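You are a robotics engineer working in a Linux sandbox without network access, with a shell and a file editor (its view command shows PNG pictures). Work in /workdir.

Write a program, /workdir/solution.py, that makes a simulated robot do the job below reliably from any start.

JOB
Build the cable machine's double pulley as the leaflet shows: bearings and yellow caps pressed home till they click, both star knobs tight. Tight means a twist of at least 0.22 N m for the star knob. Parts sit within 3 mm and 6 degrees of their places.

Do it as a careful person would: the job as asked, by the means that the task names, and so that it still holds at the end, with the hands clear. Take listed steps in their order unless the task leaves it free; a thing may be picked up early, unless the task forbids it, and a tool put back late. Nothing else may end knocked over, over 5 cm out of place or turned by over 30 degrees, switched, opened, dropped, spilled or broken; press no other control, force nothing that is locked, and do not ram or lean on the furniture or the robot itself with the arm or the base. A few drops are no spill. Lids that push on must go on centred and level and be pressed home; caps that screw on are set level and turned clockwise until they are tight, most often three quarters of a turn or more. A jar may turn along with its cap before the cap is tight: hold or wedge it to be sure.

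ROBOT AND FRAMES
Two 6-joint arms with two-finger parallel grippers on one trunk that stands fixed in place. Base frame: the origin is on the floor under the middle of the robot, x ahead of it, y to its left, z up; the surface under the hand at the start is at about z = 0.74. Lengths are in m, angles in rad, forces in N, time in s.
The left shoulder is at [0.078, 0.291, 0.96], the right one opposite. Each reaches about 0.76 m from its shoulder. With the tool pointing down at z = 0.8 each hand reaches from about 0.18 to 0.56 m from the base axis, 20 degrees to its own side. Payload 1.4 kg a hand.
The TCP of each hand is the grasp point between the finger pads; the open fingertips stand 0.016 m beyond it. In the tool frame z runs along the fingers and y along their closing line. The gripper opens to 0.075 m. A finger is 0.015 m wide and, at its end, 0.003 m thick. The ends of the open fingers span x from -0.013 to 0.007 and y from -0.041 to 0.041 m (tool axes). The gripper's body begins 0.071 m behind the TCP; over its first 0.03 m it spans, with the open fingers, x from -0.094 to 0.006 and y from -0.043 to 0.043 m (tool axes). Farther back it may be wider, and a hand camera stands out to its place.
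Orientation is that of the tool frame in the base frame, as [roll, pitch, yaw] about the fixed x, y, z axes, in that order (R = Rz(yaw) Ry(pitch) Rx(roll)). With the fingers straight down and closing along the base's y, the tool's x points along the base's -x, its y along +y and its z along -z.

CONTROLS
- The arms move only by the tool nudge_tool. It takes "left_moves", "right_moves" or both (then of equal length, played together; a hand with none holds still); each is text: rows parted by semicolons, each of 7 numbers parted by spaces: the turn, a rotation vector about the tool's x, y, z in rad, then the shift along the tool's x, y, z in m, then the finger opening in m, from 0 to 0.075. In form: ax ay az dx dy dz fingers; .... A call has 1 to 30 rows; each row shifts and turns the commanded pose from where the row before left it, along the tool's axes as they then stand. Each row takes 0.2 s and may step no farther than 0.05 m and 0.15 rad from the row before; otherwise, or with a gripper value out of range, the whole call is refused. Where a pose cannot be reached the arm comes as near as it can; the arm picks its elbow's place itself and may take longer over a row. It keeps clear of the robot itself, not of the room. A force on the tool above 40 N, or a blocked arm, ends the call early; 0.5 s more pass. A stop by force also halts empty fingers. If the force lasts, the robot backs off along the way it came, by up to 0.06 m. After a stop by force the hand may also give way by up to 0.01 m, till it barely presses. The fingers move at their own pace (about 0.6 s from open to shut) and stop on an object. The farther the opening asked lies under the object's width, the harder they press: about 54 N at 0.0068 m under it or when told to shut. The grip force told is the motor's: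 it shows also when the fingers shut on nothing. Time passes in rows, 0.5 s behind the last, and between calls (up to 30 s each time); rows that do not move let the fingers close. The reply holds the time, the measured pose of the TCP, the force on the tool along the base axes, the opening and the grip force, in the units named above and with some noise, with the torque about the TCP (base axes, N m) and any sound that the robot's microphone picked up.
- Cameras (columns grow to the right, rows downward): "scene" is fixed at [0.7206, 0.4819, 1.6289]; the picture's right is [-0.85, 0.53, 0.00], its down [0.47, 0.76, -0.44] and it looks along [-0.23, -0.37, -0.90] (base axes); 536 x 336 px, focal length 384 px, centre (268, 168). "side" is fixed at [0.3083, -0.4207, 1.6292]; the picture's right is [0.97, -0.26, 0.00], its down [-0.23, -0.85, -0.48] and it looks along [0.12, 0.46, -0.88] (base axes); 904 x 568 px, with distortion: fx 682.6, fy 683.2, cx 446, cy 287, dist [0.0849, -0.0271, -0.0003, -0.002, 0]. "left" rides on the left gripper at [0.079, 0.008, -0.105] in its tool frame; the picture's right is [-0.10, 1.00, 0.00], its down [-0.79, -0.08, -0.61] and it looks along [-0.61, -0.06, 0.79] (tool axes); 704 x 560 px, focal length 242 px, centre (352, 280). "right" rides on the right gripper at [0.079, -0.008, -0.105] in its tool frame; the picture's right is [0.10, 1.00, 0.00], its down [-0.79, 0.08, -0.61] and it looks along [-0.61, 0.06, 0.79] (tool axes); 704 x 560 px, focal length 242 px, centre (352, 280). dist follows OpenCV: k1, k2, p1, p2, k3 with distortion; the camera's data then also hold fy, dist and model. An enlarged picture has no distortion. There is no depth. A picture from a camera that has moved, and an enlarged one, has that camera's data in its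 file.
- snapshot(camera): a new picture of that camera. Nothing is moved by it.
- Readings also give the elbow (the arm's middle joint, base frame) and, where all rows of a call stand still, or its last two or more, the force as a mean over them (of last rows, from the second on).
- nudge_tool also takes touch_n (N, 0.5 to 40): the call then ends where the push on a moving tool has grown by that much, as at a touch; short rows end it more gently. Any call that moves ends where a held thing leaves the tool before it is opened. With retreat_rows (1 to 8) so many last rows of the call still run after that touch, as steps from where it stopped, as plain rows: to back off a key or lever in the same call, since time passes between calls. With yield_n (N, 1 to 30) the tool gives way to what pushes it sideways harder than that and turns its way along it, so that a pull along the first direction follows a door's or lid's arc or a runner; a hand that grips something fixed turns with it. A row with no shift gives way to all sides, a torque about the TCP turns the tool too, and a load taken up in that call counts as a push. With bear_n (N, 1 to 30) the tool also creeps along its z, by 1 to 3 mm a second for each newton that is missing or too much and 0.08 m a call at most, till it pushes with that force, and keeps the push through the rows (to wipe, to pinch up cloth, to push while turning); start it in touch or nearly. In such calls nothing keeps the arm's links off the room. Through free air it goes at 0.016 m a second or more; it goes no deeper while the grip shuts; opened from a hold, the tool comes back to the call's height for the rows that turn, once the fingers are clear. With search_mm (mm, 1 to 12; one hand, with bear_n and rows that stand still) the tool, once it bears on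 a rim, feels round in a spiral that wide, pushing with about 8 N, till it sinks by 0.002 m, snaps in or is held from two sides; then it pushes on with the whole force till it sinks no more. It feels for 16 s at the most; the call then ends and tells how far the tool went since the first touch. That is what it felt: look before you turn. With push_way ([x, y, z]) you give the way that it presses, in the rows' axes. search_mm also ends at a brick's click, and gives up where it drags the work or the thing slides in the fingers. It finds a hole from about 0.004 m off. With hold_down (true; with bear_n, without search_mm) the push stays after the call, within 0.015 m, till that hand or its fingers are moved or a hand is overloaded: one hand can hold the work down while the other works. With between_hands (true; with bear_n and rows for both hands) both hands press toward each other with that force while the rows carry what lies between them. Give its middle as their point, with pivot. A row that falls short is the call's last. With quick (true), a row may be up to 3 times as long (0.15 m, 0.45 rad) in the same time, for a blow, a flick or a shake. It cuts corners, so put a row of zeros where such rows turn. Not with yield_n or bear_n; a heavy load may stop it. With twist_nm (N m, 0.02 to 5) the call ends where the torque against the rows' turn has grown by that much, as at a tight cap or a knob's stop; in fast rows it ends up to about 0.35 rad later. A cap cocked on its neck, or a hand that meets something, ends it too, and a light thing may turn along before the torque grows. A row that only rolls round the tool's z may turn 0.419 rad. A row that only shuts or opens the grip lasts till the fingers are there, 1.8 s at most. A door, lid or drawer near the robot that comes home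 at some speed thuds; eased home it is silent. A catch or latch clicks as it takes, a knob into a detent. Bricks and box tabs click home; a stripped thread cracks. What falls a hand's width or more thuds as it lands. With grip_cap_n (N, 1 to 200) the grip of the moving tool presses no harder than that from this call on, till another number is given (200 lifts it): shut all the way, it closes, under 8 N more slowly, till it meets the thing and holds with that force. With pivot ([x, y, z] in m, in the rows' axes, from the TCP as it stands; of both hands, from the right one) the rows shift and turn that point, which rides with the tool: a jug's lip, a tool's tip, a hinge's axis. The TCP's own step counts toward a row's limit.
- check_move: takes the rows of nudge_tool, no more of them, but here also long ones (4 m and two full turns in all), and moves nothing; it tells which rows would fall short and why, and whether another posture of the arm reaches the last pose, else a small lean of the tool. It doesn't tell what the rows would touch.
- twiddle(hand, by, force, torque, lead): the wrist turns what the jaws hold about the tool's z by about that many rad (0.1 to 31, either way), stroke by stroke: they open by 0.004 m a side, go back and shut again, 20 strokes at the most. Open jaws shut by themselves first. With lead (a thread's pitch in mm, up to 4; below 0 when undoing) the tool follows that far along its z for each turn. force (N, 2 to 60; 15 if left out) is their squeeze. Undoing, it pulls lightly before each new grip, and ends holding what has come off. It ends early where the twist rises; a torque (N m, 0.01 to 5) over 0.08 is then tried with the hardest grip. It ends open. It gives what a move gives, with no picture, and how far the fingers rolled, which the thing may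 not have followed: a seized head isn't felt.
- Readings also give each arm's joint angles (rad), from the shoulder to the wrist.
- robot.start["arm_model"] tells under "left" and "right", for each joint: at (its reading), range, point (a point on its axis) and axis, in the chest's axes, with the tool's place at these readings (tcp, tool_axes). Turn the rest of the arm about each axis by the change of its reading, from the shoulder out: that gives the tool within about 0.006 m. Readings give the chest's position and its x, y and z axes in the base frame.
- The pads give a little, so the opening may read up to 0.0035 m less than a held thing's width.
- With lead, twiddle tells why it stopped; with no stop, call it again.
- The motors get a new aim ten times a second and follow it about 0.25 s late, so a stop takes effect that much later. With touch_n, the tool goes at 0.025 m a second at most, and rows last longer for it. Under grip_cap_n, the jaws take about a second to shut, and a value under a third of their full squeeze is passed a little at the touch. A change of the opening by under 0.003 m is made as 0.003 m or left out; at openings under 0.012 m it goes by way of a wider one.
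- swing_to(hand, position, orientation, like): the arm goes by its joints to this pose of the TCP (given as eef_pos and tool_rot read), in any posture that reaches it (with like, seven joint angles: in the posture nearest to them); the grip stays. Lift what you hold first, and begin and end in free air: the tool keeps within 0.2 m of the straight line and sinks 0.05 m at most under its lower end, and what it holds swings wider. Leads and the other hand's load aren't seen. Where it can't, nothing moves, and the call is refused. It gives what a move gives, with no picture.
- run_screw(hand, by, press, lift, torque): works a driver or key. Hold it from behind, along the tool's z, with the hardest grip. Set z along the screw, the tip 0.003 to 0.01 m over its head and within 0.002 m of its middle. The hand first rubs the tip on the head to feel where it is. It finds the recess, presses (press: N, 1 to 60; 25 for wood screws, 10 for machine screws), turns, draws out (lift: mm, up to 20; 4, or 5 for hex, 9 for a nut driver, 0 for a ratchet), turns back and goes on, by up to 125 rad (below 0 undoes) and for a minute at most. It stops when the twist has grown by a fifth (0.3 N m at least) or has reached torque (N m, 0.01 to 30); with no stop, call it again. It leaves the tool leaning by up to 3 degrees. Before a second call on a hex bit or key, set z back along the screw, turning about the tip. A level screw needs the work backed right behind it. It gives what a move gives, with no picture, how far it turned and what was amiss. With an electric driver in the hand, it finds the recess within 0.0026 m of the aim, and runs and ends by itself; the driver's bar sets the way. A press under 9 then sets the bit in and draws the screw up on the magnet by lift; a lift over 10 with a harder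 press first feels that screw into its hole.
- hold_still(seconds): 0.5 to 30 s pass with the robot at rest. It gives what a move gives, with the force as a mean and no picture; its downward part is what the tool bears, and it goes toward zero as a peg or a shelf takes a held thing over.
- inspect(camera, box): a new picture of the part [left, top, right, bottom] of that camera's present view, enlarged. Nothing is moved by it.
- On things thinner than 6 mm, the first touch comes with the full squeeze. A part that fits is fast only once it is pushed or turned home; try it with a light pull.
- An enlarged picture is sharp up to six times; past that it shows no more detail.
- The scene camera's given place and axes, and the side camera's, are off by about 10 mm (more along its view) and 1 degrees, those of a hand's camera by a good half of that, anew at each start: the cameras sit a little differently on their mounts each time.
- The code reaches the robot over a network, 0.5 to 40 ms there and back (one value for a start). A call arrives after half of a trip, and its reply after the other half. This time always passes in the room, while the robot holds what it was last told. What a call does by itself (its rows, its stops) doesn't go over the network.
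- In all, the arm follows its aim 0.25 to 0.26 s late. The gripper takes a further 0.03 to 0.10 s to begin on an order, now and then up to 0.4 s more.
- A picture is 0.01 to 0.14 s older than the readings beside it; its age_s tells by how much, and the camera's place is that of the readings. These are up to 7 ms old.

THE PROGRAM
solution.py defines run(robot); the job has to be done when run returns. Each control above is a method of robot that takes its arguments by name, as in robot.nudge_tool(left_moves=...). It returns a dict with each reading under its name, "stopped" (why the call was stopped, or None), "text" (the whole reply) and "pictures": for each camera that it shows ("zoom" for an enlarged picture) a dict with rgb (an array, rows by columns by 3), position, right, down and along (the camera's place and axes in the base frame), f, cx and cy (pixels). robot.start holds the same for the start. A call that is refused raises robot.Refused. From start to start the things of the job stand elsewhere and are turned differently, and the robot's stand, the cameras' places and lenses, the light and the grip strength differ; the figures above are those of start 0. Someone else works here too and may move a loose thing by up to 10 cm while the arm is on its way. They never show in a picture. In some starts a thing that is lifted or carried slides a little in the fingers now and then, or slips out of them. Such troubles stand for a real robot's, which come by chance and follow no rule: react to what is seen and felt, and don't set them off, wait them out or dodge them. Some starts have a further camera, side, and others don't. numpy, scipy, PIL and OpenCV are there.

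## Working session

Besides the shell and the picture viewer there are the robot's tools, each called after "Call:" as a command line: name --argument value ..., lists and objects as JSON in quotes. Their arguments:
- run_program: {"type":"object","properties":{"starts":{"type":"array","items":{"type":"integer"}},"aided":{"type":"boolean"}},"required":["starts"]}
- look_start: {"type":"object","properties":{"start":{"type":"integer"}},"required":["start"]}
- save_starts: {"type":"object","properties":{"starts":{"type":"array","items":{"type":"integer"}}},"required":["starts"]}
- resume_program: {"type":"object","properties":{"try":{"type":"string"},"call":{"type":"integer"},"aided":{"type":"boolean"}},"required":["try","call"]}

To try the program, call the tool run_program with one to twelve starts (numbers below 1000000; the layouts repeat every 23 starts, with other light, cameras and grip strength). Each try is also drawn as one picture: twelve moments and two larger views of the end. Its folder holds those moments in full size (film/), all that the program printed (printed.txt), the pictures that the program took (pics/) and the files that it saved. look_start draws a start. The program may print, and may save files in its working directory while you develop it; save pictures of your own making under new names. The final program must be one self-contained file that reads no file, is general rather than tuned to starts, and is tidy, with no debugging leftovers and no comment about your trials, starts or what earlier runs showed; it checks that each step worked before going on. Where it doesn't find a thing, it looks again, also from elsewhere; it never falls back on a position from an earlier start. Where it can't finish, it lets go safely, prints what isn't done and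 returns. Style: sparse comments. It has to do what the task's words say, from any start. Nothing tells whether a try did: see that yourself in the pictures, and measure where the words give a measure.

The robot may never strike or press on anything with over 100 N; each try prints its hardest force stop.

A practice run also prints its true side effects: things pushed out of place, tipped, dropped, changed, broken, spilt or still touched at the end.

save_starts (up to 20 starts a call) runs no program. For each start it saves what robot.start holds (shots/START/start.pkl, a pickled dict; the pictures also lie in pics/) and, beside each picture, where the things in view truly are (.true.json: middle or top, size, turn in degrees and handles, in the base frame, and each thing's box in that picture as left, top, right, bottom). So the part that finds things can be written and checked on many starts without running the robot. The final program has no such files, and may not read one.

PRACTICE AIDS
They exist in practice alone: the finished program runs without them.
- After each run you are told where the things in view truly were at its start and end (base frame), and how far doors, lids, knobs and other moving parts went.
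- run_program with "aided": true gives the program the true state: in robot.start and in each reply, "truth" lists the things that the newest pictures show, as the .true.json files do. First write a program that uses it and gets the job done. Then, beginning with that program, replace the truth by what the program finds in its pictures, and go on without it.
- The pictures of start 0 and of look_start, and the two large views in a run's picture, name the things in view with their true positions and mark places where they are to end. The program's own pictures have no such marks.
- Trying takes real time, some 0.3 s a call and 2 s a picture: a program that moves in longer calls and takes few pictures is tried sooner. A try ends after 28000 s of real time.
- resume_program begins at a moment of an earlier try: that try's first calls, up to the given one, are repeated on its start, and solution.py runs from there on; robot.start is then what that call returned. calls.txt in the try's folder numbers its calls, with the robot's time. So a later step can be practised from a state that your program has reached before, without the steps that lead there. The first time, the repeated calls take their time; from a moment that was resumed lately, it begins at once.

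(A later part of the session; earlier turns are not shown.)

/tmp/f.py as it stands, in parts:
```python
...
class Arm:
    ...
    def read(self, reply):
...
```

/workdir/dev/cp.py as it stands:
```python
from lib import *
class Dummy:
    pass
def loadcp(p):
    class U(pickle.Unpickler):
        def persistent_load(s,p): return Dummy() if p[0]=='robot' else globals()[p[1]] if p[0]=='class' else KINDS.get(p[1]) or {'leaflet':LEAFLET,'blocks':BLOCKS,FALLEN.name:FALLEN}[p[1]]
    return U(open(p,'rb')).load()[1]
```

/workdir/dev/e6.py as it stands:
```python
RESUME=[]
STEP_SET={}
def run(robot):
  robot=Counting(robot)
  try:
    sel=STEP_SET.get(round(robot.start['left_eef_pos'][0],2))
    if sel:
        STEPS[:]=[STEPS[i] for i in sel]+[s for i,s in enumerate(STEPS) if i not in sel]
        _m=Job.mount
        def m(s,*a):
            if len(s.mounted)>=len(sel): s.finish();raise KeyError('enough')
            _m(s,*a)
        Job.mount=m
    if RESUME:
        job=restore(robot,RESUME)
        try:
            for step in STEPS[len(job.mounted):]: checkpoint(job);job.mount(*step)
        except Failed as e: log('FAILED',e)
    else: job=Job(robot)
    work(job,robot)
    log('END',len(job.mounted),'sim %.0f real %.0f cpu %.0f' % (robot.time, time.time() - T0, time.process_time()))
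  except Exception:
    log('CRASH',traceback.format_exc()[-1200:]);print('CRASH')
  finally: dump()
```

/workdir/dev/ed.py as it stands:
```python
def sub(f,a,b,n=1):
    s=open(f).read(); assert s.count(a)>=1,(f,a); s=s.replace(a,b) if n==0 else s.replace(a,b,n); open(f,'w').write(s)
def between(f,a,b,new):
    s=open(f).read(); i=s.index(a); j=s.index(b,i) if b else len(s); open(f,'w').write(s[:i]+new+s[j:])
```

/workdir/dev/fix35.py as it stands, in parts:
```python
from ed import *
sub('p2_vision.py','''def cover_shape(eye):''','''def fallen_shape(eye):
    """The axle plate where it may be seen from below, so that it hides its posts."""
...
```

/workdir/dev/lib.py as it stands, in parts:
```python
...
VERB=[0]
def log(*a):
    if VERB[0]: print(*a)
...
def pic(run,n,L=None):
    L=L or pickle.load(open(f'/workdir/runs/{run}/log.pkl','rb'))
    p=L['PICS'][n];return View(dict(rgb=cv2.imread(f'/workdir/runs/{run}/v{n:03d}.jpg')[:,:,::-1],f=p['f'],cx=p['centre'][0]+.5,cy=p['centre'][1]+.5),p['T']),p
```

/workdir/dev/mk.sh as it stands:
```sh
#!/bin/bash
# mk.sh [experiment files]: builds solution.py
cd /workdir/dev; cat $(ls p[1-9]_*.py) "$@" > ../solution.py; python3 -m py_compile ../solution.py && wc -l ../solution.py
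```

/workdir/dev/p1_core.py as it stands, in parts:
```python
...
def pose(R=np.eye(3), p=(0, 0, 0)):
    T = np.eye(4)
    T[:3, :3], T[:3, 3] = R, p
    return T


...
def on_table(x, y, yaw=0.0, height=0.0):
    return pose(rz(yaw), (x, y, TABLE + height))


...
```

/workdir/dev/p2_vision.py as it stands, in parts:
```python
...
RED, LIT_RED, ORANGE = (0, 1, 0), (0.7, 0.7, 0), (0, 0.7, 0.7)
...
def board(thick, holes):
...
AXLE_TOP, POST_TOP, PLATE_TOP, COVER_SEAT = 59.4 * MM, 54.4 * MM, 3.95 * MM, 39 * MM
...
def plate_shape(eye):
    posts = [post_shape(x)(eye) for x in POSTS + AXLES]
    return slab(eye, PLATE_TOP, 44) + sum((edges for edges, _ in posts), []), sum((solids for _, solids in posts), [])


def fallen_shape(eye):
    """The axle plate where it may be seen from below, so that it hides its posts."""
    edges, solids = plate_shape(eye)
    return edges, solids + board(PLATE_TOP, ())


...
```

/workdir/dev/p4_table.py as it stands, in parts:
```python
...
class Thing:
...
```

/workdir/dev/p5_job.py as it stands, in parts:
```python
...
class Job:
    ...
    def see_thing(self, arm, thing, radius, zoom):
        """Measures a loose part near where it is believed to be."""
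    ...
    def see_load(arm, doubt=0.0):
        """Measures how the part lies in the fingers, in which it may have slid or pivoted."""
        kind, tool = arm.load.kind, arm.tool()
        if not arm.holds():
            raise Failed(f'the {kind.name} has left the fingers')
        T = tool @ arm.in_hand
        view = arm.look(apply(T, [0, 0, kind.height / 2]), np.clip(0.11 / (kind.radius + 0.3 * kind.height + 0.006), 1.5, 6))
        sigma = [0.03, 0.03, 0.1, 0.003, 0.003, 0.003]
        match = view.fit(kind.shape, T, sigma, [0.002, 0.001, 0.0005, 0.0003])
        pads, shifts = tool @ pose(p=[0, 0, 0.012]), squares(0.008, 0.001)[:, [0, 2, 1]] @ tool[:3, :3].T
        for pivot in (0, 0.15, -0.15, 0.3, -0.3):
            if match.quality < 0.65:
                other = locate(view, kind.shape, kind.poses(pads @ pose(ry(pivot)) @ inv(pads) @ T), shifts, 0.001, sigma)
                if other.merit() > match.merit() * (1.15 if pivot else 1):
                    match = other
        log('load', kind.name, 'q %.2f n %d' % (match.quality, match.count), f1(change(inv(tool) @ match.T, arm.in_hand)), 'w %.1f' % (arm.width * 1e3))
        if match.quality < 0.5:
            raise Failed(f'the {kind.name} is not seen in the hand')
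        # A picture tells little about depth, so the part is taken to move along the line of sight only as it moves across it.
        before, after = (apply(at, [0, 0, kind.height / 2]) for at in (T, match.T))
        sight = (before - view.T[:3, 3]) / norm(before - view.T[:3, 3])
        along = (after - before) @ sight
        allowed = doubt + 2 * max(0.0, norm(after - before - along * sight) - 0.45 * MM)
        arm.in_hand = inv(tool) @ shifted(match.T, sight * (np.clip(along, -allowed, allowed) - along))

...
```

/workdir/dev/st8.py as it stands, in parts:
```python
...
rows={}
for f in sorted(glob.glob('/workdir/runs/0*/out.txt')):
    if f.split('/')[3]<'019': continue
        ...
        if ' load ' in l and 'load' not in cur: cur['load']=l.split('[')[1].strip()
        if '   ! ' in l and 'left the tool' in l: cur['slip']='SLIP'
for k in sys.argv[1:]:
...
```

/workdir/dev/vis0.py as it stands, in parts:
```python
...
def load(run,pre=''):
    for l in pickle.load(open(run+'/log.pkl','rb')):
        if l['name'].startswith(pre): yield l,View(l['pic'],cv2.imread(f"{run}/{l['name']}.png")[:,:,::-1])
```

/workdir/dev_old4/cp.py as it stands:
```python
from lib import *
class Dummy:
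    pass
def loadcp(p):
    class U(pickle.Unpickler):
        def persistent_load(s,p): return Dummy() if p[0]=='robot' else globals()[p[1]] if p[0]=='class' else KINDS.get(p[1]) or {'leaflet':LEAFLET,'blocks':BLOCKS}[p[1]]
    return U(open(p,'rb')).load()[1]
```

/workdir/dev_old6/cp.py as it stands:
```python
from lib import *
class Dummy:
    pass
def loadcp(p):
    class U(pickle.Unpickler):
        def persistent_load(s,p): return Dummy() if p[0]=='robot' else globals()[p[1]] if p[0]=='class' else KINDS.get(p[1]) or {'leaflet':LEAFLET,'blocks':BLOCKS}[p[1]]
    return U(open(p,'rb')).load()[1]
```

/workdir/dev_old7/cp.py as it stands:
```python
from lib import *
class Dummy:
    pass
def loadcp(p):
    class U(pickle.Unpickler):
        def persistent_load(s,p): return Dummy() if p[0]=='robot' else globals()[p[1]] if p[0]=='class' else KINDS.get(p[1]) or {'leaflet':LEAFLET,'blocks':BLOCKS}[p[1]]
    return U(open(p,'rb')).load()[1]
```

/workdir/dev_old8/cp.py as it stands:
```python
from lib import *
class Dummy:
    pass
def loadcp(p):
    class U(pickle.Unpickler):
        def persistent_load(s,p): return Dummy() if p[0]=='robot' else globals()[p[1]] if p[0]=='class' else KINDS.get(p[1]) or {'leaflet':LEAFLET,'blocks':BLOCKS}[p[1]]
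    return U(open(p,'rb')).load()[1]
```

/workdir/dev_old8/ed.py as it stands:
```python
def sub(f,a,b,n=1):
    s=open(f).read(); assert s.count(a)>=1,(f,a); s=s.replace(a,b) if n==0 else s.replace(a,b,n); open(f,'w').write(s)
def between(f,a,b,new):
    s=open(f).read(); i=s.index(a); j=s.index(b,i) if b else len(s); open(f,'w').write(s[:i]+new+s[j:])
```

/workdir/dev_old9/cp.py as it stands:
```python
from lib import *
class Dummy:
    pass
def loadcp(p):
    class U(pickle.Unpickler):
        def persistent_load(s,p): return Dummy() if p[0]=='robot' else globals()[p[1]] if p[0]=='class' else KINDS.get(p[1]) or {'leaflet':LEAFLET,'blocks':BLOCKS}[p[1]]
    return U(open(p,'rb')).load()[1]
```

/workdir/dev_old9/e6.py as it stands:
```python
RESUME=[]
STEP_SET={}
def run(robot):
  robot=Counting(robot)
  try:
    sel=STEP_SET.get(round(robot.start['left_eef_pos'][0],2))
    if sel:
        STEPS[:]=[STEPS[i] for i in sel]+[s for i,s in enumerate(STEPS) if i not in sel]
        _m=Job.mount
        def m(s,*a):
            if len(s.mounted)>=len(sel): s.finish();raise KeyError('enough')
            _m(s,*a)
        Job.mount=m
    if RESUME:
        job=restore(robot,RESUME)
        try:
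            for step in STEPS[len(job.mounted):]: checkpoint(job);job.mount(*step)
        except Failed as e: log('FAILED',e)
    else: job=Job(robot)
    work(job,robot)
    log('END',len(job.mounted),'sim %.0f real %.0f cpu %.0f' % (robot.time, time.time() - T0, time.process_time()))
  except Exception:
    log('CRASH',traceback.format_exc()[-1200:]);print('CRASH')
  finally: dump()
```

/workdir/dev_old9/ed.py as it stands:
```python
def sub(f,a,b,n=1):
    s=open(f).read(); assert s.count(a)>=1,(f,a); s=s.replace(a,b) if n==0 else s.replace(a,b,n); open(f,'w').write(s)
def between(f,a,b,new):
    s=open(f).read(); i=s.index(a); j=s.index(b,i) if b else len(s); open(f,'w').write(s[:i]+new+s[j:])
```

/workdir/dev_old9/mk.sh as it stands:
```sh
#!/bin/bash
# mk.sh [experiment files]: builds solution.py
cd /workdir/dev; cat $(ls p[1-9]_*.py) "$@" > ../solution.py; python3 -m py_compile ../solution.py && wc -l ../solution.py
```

Call:
resume_program --try "035_start429" --call 47

```text
start 429: the program ran to its end; ended at 223 s after 74 calls; force stops 0; side effects: none; picture: runs/039_start429/film.png
truly, at the start (base frame, m): axle plate middle [0.518, -0.033, 0.77], turned -87.0 degrees; axle spacer middle [0.37, 0.188, 0.744], turned -41.0 degrees; axle spacer middle [0.455, -0.211, 0.744], turned -51.0 degrees; cable sheave middle [0.347, 0.065, 0.749], turned -95.0 degrees; axle spacer middle [0.352, 0.272, 0.744], turned 6.0 degrees; axle spacer middle [0.493, 0.097, 0.744], turned -127.0 degrees; cable sheave middle [0.556, 0.197, 0.749], turned 177.0 degrees; guard sleeve middle [0.451, -0.253, 0.757], turned -41.0 degrees; guard sleeve middle [0.556, -0.188, 0.757], turned -22.0 degrees; guard sleeve middle [0.37, -0.325, 0.757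], turned 125.0 degrees; cover plate middle [0.623, 0.051, 0.756], turned -78.0 degrees; ball bearing middle [0.667, -0.137, 0.744], turned 84.0 degrees; star knob middle [0.368, -0.024, 0.752], turned 106.0 degrees; ball bearing middle [0.471, 0.249, 0.744], turned -55.0 degrees; star knob middle [0.526, -0.306, 0.752], turned -47.0 degrees; post cap middle [0.622, -0.315, 0.747], turned -122.0 degrees
truly, at the end (base frame, m): axle plate middle [0.288, -0.054, 0.77], turned -90.0 degrees; axle spacer middle [0.288, -0.013, 0.749], turned -116.0 degrees; axle spacer middle [0.455, -0.211, 0.744], turned -51.0 degrees; cable sheave middle [0.347, 0.065, 0.749], turned -95.0 degrees; axle spacer middle [0.352, 0.272, 0.744], turned 6.0 degrees; axle spacer middle [0.493, 0.097, 0.744], turned -127.0 degrees; cable sheave middle [0.556, 0.197, 0.749], turned 177.0 degrees; guard sleeve middle [0.451, -0.253, 0.757], turned -41.0 degrees; guard sleeve middle [0.556, -0.188, 0.757], turned -22.0 degrees; guard sleeve middle [0.37, -0.325, 0.757], turned 125.0 degrees; cover plate middle [0.623, 0.051, 0.756], turned -78.0 degrees; ball bearing middle [0.667, -0.137, 0.744], turned 84.0 degrees; star knob middle [0.368, -0.024, 0.752], turned 106.0 degrees; ball bearing middle [0.471, 0.249, 0.744], turned -55.0 degrees; star knob middle [0.526, -0.306, 0.752], turned -47.0 degrees; post cap middle [0.622, -0.315, 0.747], turned -122.0 degrees
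CRASH
```

```bash
cd /workdir/runs/; for r in 038 039; do grep -v "cand\|slab" ${r}_start429/out.txt | head -20; echo; done
```

```text
61/2 thing fallen axle plate q 0.56 n 155 [7.5 -14.2 -6.7 1.0 1.2 -0.6] [338.1 55.9 784.8]
61/2 CHECKPOINT 0 sim 111 real 65 cpu 35
61/2 PICK fallen axle plate right yaw 111 tilt 54 [338.1 55.9 784.8]
64/3 thing fallen axle plate q 0.58 n 151 [-8.7 33.3 -1.7 3.8 -0.9 4.6] [342.0 55.0 789.3]
66/4 thing fallen axle plate q 0.77 n 266 [-8.0 26.3 3.5 -1.0 3.5 -3.1] [341.0 58.5 786.2]
68/5 thing fallen axle plate q 0.72 n 240 [-0.2 0.6 -2.1 0.3 -0.4 -0.1] [341.3 58.1 786.2]
75/5 short [1.5]
76/5 short [0.5]
76/5 at [-2.3 12.7 2.0]
78/5 grip w 4.8 f 59
78/5 PUT fallen axle plate [230.5 75.0 760.9] -1.5707963267948968
82/5 down [230.8 76.4 764.9] w 4.8
101/8 plate left q 0.81 n 329 [29.9 12.9 -10.4 2.9 12.2 -2.3]
104/9 plate left q 0.79 n 315 [-1.3 6.7 -1.0 -0.6 -0.8 0.7]
107/10 plate left q 0.80 n 353 [-2.7 2.4 -0.4 -1.1 -0.9 -0.3]
110/11 plate left q 0.87 n 372 [0.0 -1.7 0.2 -0.6 -0.4 0.7]
110/11 SURVEY 0 {}
110/11 CHECKPOINT 0 sim 205 real 159 cpu 58
110/11 PICK spacer left yaw -15 tilt 20 [369.8 190.0 740.0]
113/12 thing spacer q 0.97 n 95 [0.4 0.3 -0.2 -1.1 -2.4 -0.3] [368.7 187.6 739.7]

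61/2 thing fallen axle plate q 0.77 n 247 [1.9 3.2 -2.3 2.5 1.4 0.4] [289.3 -51.8 740.8]
75/4 plate right q 0.76 n 346 [10.9 2.1 7.6 1.7 1.4 -0.4]
75/4 SURVEY 0 {}
75/4 CHECKPOINT 0 sim 139 real 124 cpu 37
75/4 PICK spacer left yaw -15 tilt 20 [369.8 190.0 740.0]
81/6 plate left q 0.88 n 394 [19.1 14.3 -24.1 -0.3 9.7 -6.2]
84/7 plate left q 0.82 n 342 [0.7 -0.5 2.3 -0.4 -0.5 1.2]
87/8 plate left q 0.82 n 362 [2.1 0.0 -1.5 -0.2 0.1 -0.3]
90/9 plate left q 0.90 n 397 [-2.4 -3.2 -0.2 -1.4 -1.1 0.7]
93/10 thing spacer q 0.94 n 92 [0.7 -0.3 0.1 0.1 -1.1 -1.1] [370.0 189.0 738.9]
95/11 thing spacer q 0.97 n 95 [1.2 2.6 35.4 0.7 -0.3 -0.1] [370.6 188.7 738.8]
98/11 short [1.0]
98/11 at [-2.6 0.9 1.0]
100/11 grip w 17.7 f 52
102/12 load spacer q 0.72 n 58 [-3.4 12.9 1.1 -0.1 0.1 -0.1] w 17.7
102/12 THREAD spacer -0.041 cost 0.22 yaw 0 [3.8 0.1 17.8] [-358.4 -5.6 -933.5]
104/13 plate left q 0.87 n 302 [4.2 1.3 -0.4 0.2 0.5 -0.4]
105/14 load spacer q 0.89 n 72 [-5.9 -4.7 2.3 0.4 0.1 -0.6] w 17.7
105/14 post q 0.73 n 44 [0.1 0.0 0.0]
107/15 plate left q 0.93 n 309 [0.9 -0.3 -1.2 -0.6 -0.5 0.1]
```

```bash
cd /workdir/dev; cat > t40.py <<'E'
from cp import *
def fs2(eye):
    e,s=fallen_shape(eye);return [x for x in e if tuple(x[0,9:])!=LIT_RED],s
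def fs3(eye):
    e,s=fallen_shape(eye)
    for x in e:
        if tuple(x[0,9:])==LIT_RED: x[:,9:]=0
    return e,s
for run,ns in (('037_start429',(1,3,4,5)),('038_start429',(1,2,3,4)),('039_start429',(1,))):
  L=pickle.load(open(f'/workdir/runs/{run}/log.pkl','rb'))
  for n in ns:
    v,p=pic(run,n,L);v.hand=p['fits'][0]['hand']
    for sh in (fallen_shape,fs2,fs3):
        FALLEN.shape=sh
        job=Job.__new__(Job);job.plate=None;job.loose=[];job.misses=[];job.view=lambda *a:v
        th=Thing(FALLEN,on_table(.337,.055,-1.21,.045)@pose(rx(2.33)) if '039' not in run else on_table(.287,-.053,-1.57))
        VERB[0]=1;print(run,n,sh.__name__,end=' ')
        with suppress(Unseen): job.see_thing(None,th,.03,1)
E
python3 t40.py
```

```text
037_start429 1 fallen_shape thing fallen axle plate q 0.55 n 186 [-1.7 13.2 2.0 2.4 2.4 0.4] [339.4 57.4 785.4]
037_start429 1 fs2 thing fallen axle plate q 0.58 n 171 [-1.5 15.8 2.2 2.5 2.5 0.3] [339.5 57.5 785.3]
037_start429 1 fs3 thing fallen axle plate q 0.60 n 204 [-0.1 14.4 1.1 2.4 2.3 0.3] [339.4 57.3 785.3]
037_start429 3 fallen_shape thing fallen axle plate q 0.53 n 180 [-5.2 18.6 1.2 2.7 2.3 0.2] [339.7 57.3 785.2]
037_start429 3 fs2 thing fallen axle plate q 0.58 n 171 [-4.9 21.8 1.5 2.8 2.3 0.1] [339.8 57.3 785.1]
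037_start429 3 fs3 thing fallen axle plate q 0.60 n 206 [-1.5 16.3 2.0 2.6 2.2 0.2] [339.6 57.2 785.2]
037_start429 4 fallen_shape thing fallen axle plate q 0.70 n 247 [7.7 23.4 4.1 2.6 3.7 1.3] [339.6 58.7 786.3]
037_start429 4 fs2 thing fallen axle plate q 0.74 n 226 [2.9 27.7 4.4 2.7 3.8 1.2] [339.7 58.8 786.2]
037_start429 4 fs3 thing fallen axle plate q 0.75 n 266 [-4.6 37.0 3.7 3.0 3.8 1.2] [340.0 58.8 786.2]
037_start429 5 fallen_shape thing fallen axle plate q 0.79 n 275 [6.0 25.7 2.3 2.7 3.5 1.1] [339.7 58.5 786.1]
037_start429 5 fs2 thing fallen axle plate q 0.81 n 240 [3.6 27.4 2.4 2.8 3.5 1.1] [339.8 58.5 786.1]
037_start429 5 fs3 thing fallen axle plate q 0.78 n 273 [6.5 26.0 1.9 2.8 3.5 1.1] [339.8 58.5 786.1]
038_start429 1 fallen_shape thing fallen axle plate q 0.70 n 202 [-0.9 22.0 3.9 3.4 2.2 -1.1] [340.4 57.2 783.9]
038_start429 1 fs2 thing fallen axle plate q 0.76 n 187 [-3.0 27.5 4.5 3.6 2.4 -1.3] [340.6 57.4 783.7]
038_start429 1 fs3 thing fallen axle plate q 0.73 n 213 [-5.6 41.1 8.0 4.4 3.0 -2.0] [341.4 58.0 783.0]
038_start429 2 fallen_shape thing fallen axle plate q 0.72 n 192 [1.7 31.4 -2.2 5.0 3.4 1.6] [342.0 58.4 786.6]
038_start429 2 fs2 thing fallen axle plate q 0.79 n 176 [-1.5 30.9 -1.6 5.0 3.1 1.8] [342.0 58.1 786.8]
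038_start429 2 fs3 thing fallen axle plate q 0.79 n 210 [4.2 29.7 -1.0 4.8 3.6 1.3] [341.8 58.6 786.3]
038_start429 3 fallen_shape thing fallen axle plate q 0.72 n 249 [1.4 26.2 -0.7 4.0 3.5 1.1] [341.0 58.5 786.1]
038_start429 3 fs2 thing fallen axle plate q 0.77 n 222 [-0.4 28.3 -0.6 4.1 3.5 1.1] [341.1 58.5 786.1]
038_start429 3 fs3 thing fallen axle plate q 0.74 n 254 [2.0 24.8 -0.9 4.0 3.5 1.2] [341.0 58.5 786.2]
038_start429 4 fallen_shape thing fallen axle plate q 0.68 n 229 [-0.8 29.7 -2.4 4.4 3.2 0.9] [341.4 58.2 785.9]
038_start429 4 fs2 thing fallen axle plate q 0.76 n 213 [-2.9 30.4 -1.7 4.5 3.1 1.0] [341.5 58.1 786.0]
038_start429 4 fs3 thing fallen axle plate q 0.75 n 249 [0.7 25.4 -2.7 4.3 3.2 1.0] [341.3 58.2 786.0]
039_start429 1 fallen_shape thing fallen axle plate q 0.75 n 240 [7.5 1.0 1.6 2.4 1.3 0.7] [289.4 -51.7 740.7]
039_start429 1 fs2 thing fallen axle plate q 0.77 n 225 [4.5 1.4 0.6 2.0 0.8 1.2] [289.0 -52.2 741.2]
039_start429 1 fs3 thing fallen axle plate q 0.80 n 255 [1.4 1.5 -1.7 1.6 0.3 1.9] [288.6 -52.7 741.9]
```

```bash
cd /workdir/dev; python3 - <<'E'
from ed import *
sub('p2_vision.py',"""    \"\"\"The axle plate where it may be seen from below, so that it hides its posts.\"\"\"
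    edges, solids = plate_shape(eye)
    return edges, solids + board(PLATE_TOP, ())
""","""    \"\"\"The axle plate where it may be lit from any side and hide its posts.\"\"\"
    edges, solids = plate_shape(eye)
    return [edge for edge in edges if tuple(edge[0, 9:]) != LIT_RED], solids + board(PLATE_TOP, ())
""")
import glob,re,os
for d in sorted(glob.glob('/workdir/runs/0*')):
    f=d+'/out.txt'
    if not os.path.exists(f): continue
    L=open(f).read().split('\n');last=''
    for i,l in enumerate(L):
        if ' PICK ' in l: last=l
        if 'FAILED' in l and ('left the tool' in l or 'left the fingers' in l):
            end=[x for x in L if ' END ' in x]
            print(d[14:],l.split()[0],last.split('PICK')[1][:24],l[l.index('['):][:60],end[0].split('END')[1][:4] if end else '-')
E
grep -c . /workdir/runs/032*/printed.txt; grep -h "left the" /workdir/runs/032*/printed.txt
```

```text
019_start0 310/57  bearing left yaw 0 tilt ['mount', 'thread', 'lift', 'follow', '_logged', 'play']  16 
019_start11 291/59  bearing left yaw 0 tilt ['mount', 'thread', 'lift', 'follow', '_logged', 'play']  12 
019_start5 572/112  cover plate left yaw -4 ['mount', 'thread', 'follow', '_logged', 'play']  13 
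019_start6 603/120  cover plate left yaw -0 ['mount', 'fetch', 'bring', 'carry', 'put_down', 'travel', '  11 
019_start9 537/103  cover plate left yaw 1  ['mount', 'fetch', 'bring', 'carry', 'put_down', 'travel', '  11 
020_start0 58/13  axle plate right yaw 5  ['set_up', 'carry', 'put_down', 'travel', 'cross', 'lift', '  17 
020_start0 87/17  axle plate left yaw -8  ['set_up', 'carry', 'put_down', 'travel', 'cross', 'lift', '  17 
020_start11 380/67  bearing left yaw -15 ti ['mount', 'thread', 'lift', 'follow', '_logged', 'play']  17 
020_start11 721/126  cover plate left yaw -4 ['mount', 'fetch', 'bring', 'carry', 'put_down', 'travel', '  17 
020_start25 1120/156  star knob right yaw -23 ['mount', 'screw', 'twist', '_logged', 'play']  17 
020_start27 613/121  cover plate left yaw -4 ['mount', 'thread', 'travel', 'cross', 'follow', '_logged',   13 
020_start6 200/38  sheave left yaw 0 tilt  ['mount', 'thread', 'lift', 'follow', '_logged', 'play']  17 
020_start6 234/42  sheave left yaw 0 tilt  ['mount', 'thread', 'lift', 'follow', '_logged', 'play']  17 
020_start9 505/107  sleeve right yaw 0 tilt ['mount', 'thread', 'sink', 'follow', '_logged', 'play']  17 
022_start14 262/55  bearing left yaw -15 ti ['mount', 'thread', 'lift', 'follow', '_logged', 'play']  11 
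022_start20 506/108  cover plate left yaw 2  ['mount', 'fetch', 'bring', 'carry', 'put_down', 'travel', '  17 
023_start35 222/44  sheave right yaw 75 til ['mount', 'thread', 'travel', 'cross', 'follow', '_logged',   17 
023_start35 333/62  bearing left yaw 15 til ['mount', 'thread', 'lift', 'follow', '_logged', 'play']  17 
023_start35 806/143  cover plate left yaw 45 ['mount', 'thread', 'align', 'follow', '_logged', 'play']  17 
023_start35 841/148  cover plate left yaw -5 ['mount', 'fetch', 'bring', 'carry', 'put_down', 'travel', '  17 
023_start42 252/51  sheave left yaw 30 tilt ['mount', 'thread', 'lift', 'follow', '_logged', 'play']  17 
025_start40 150/31  sheave left yaw 0 tilt  ['mount', 'thread', 'lift', 'follow', '_logged', 'play']  7 s
027_start40 483/106  cover plate left yaw 45 ['mount', 'thread', 'lift', 'follow', '_logged', 'play']  17 
027_start53 612/123  cover plate left yaw 67 ['mount', 'thread', 'lift', 'follow', '_logged', 'play']  17 
027_start57 676/125  cover plate right yaw 2 ['mount', 'thread', 'align', 'follow', '_logged', 'play']  17 
027_start66 118/25  sheave left yaw 15 tilt ['mount', 'thread', 'lift', 'follow', '_logged', 'play']  17 
027_start66 561/113  cover plate left yaw 2  ['mount', 'fetch', 'bring', 'carry', 'put_down', 'follow', '  17 
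029_start237 597/119  cover plate left yaw -1 ['mount', 'fetch', 'bring', 'carry', 'put_down', 'travel', '  17 
029_start243 186/41  bearing left yaw 15 til ['mount', 'thread', 'lift', 'follow', '_logged', 'play']  17 
029_start258 504/104  cover plate left yaw -4 ['mount', 'thread', 'lift', 'follow', '_logged', 'play']  17 
030_start304 77/17  axle plate left yaw -29 ['set_up', 'carry', 'put_down', 'travel', 'cross', 'lift', '  17 
030_start307 522/107  cover plate right yaw - ['mount', 'fetch', 'bring', 'carry', 'put_down', 'travel', '  17 
030_start319 200/46  bearing left yaw 30 til ['mount', 'thread', 'travel', 'cross', 'follow', '_logged',   17 
030_start319 312/66  bearing left yaw 30 til ['mount', 'thread', 'lift', 'follow', '_logged', 'play']  17 
030_start320 596/123  cover plate left yaw -1 ['mount', 'fetch', 'bring', 'carry', 'put_down', 'travel', '  11 
031_start426 597/120  cover plate left yaw -4 ['mount', 'fetch', 'bring', 'carry', 'put_down', 'travel', '  17 
031_start429 40/8  axle plate right yaw 63 ['set_up', 'carry', 'put_down', 'travel', 'cross', 'follow',  0 s
/workdir/runs/032_start506/printed.txt:1
/workdir/runs/032_start510/printed.txt:3
/workdir/runs/032_start512/printed.txt:1
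/workdir/runs/032_start514/printed.txt:4
/workdir/runs/032_start515/printed.txt:1
/workdir/runs/032_start516/printed.txt:2
/workdir/runs/032_start519/printed.txt:9
/workdir/runs/032_start520/printed.txt:2
/workdir/runs/032_start521/printed.txt:1
/workdir/runs/032_start524/printed.txt:1
/workdir/runs/032_start525/printed.txt:11
/workdir/runs/032_start526/printed.txt:2
Setback: stopped in row 6 (right hand): the held thing left the tool; the commanded pose is now the measured one
Setback: stopped in row 9 (left hand): the held thing left the tool; the commanded pose is now the measured one
Setback: stopped in row 23 (left hand): the held thing left the tool; the commanded pose is now the measured one
Setback: stopped in row 7 (left hand): the held thing left the tool; the commanded pose is now the measured one
```

```bash
cd /workdir/dev; mkdir -p ../dev_old10; cp p[1-5]_*.py ../dev_old10/; ./mk.sh hooks.py e6.py
```

```text
2330 ../solution.py
```

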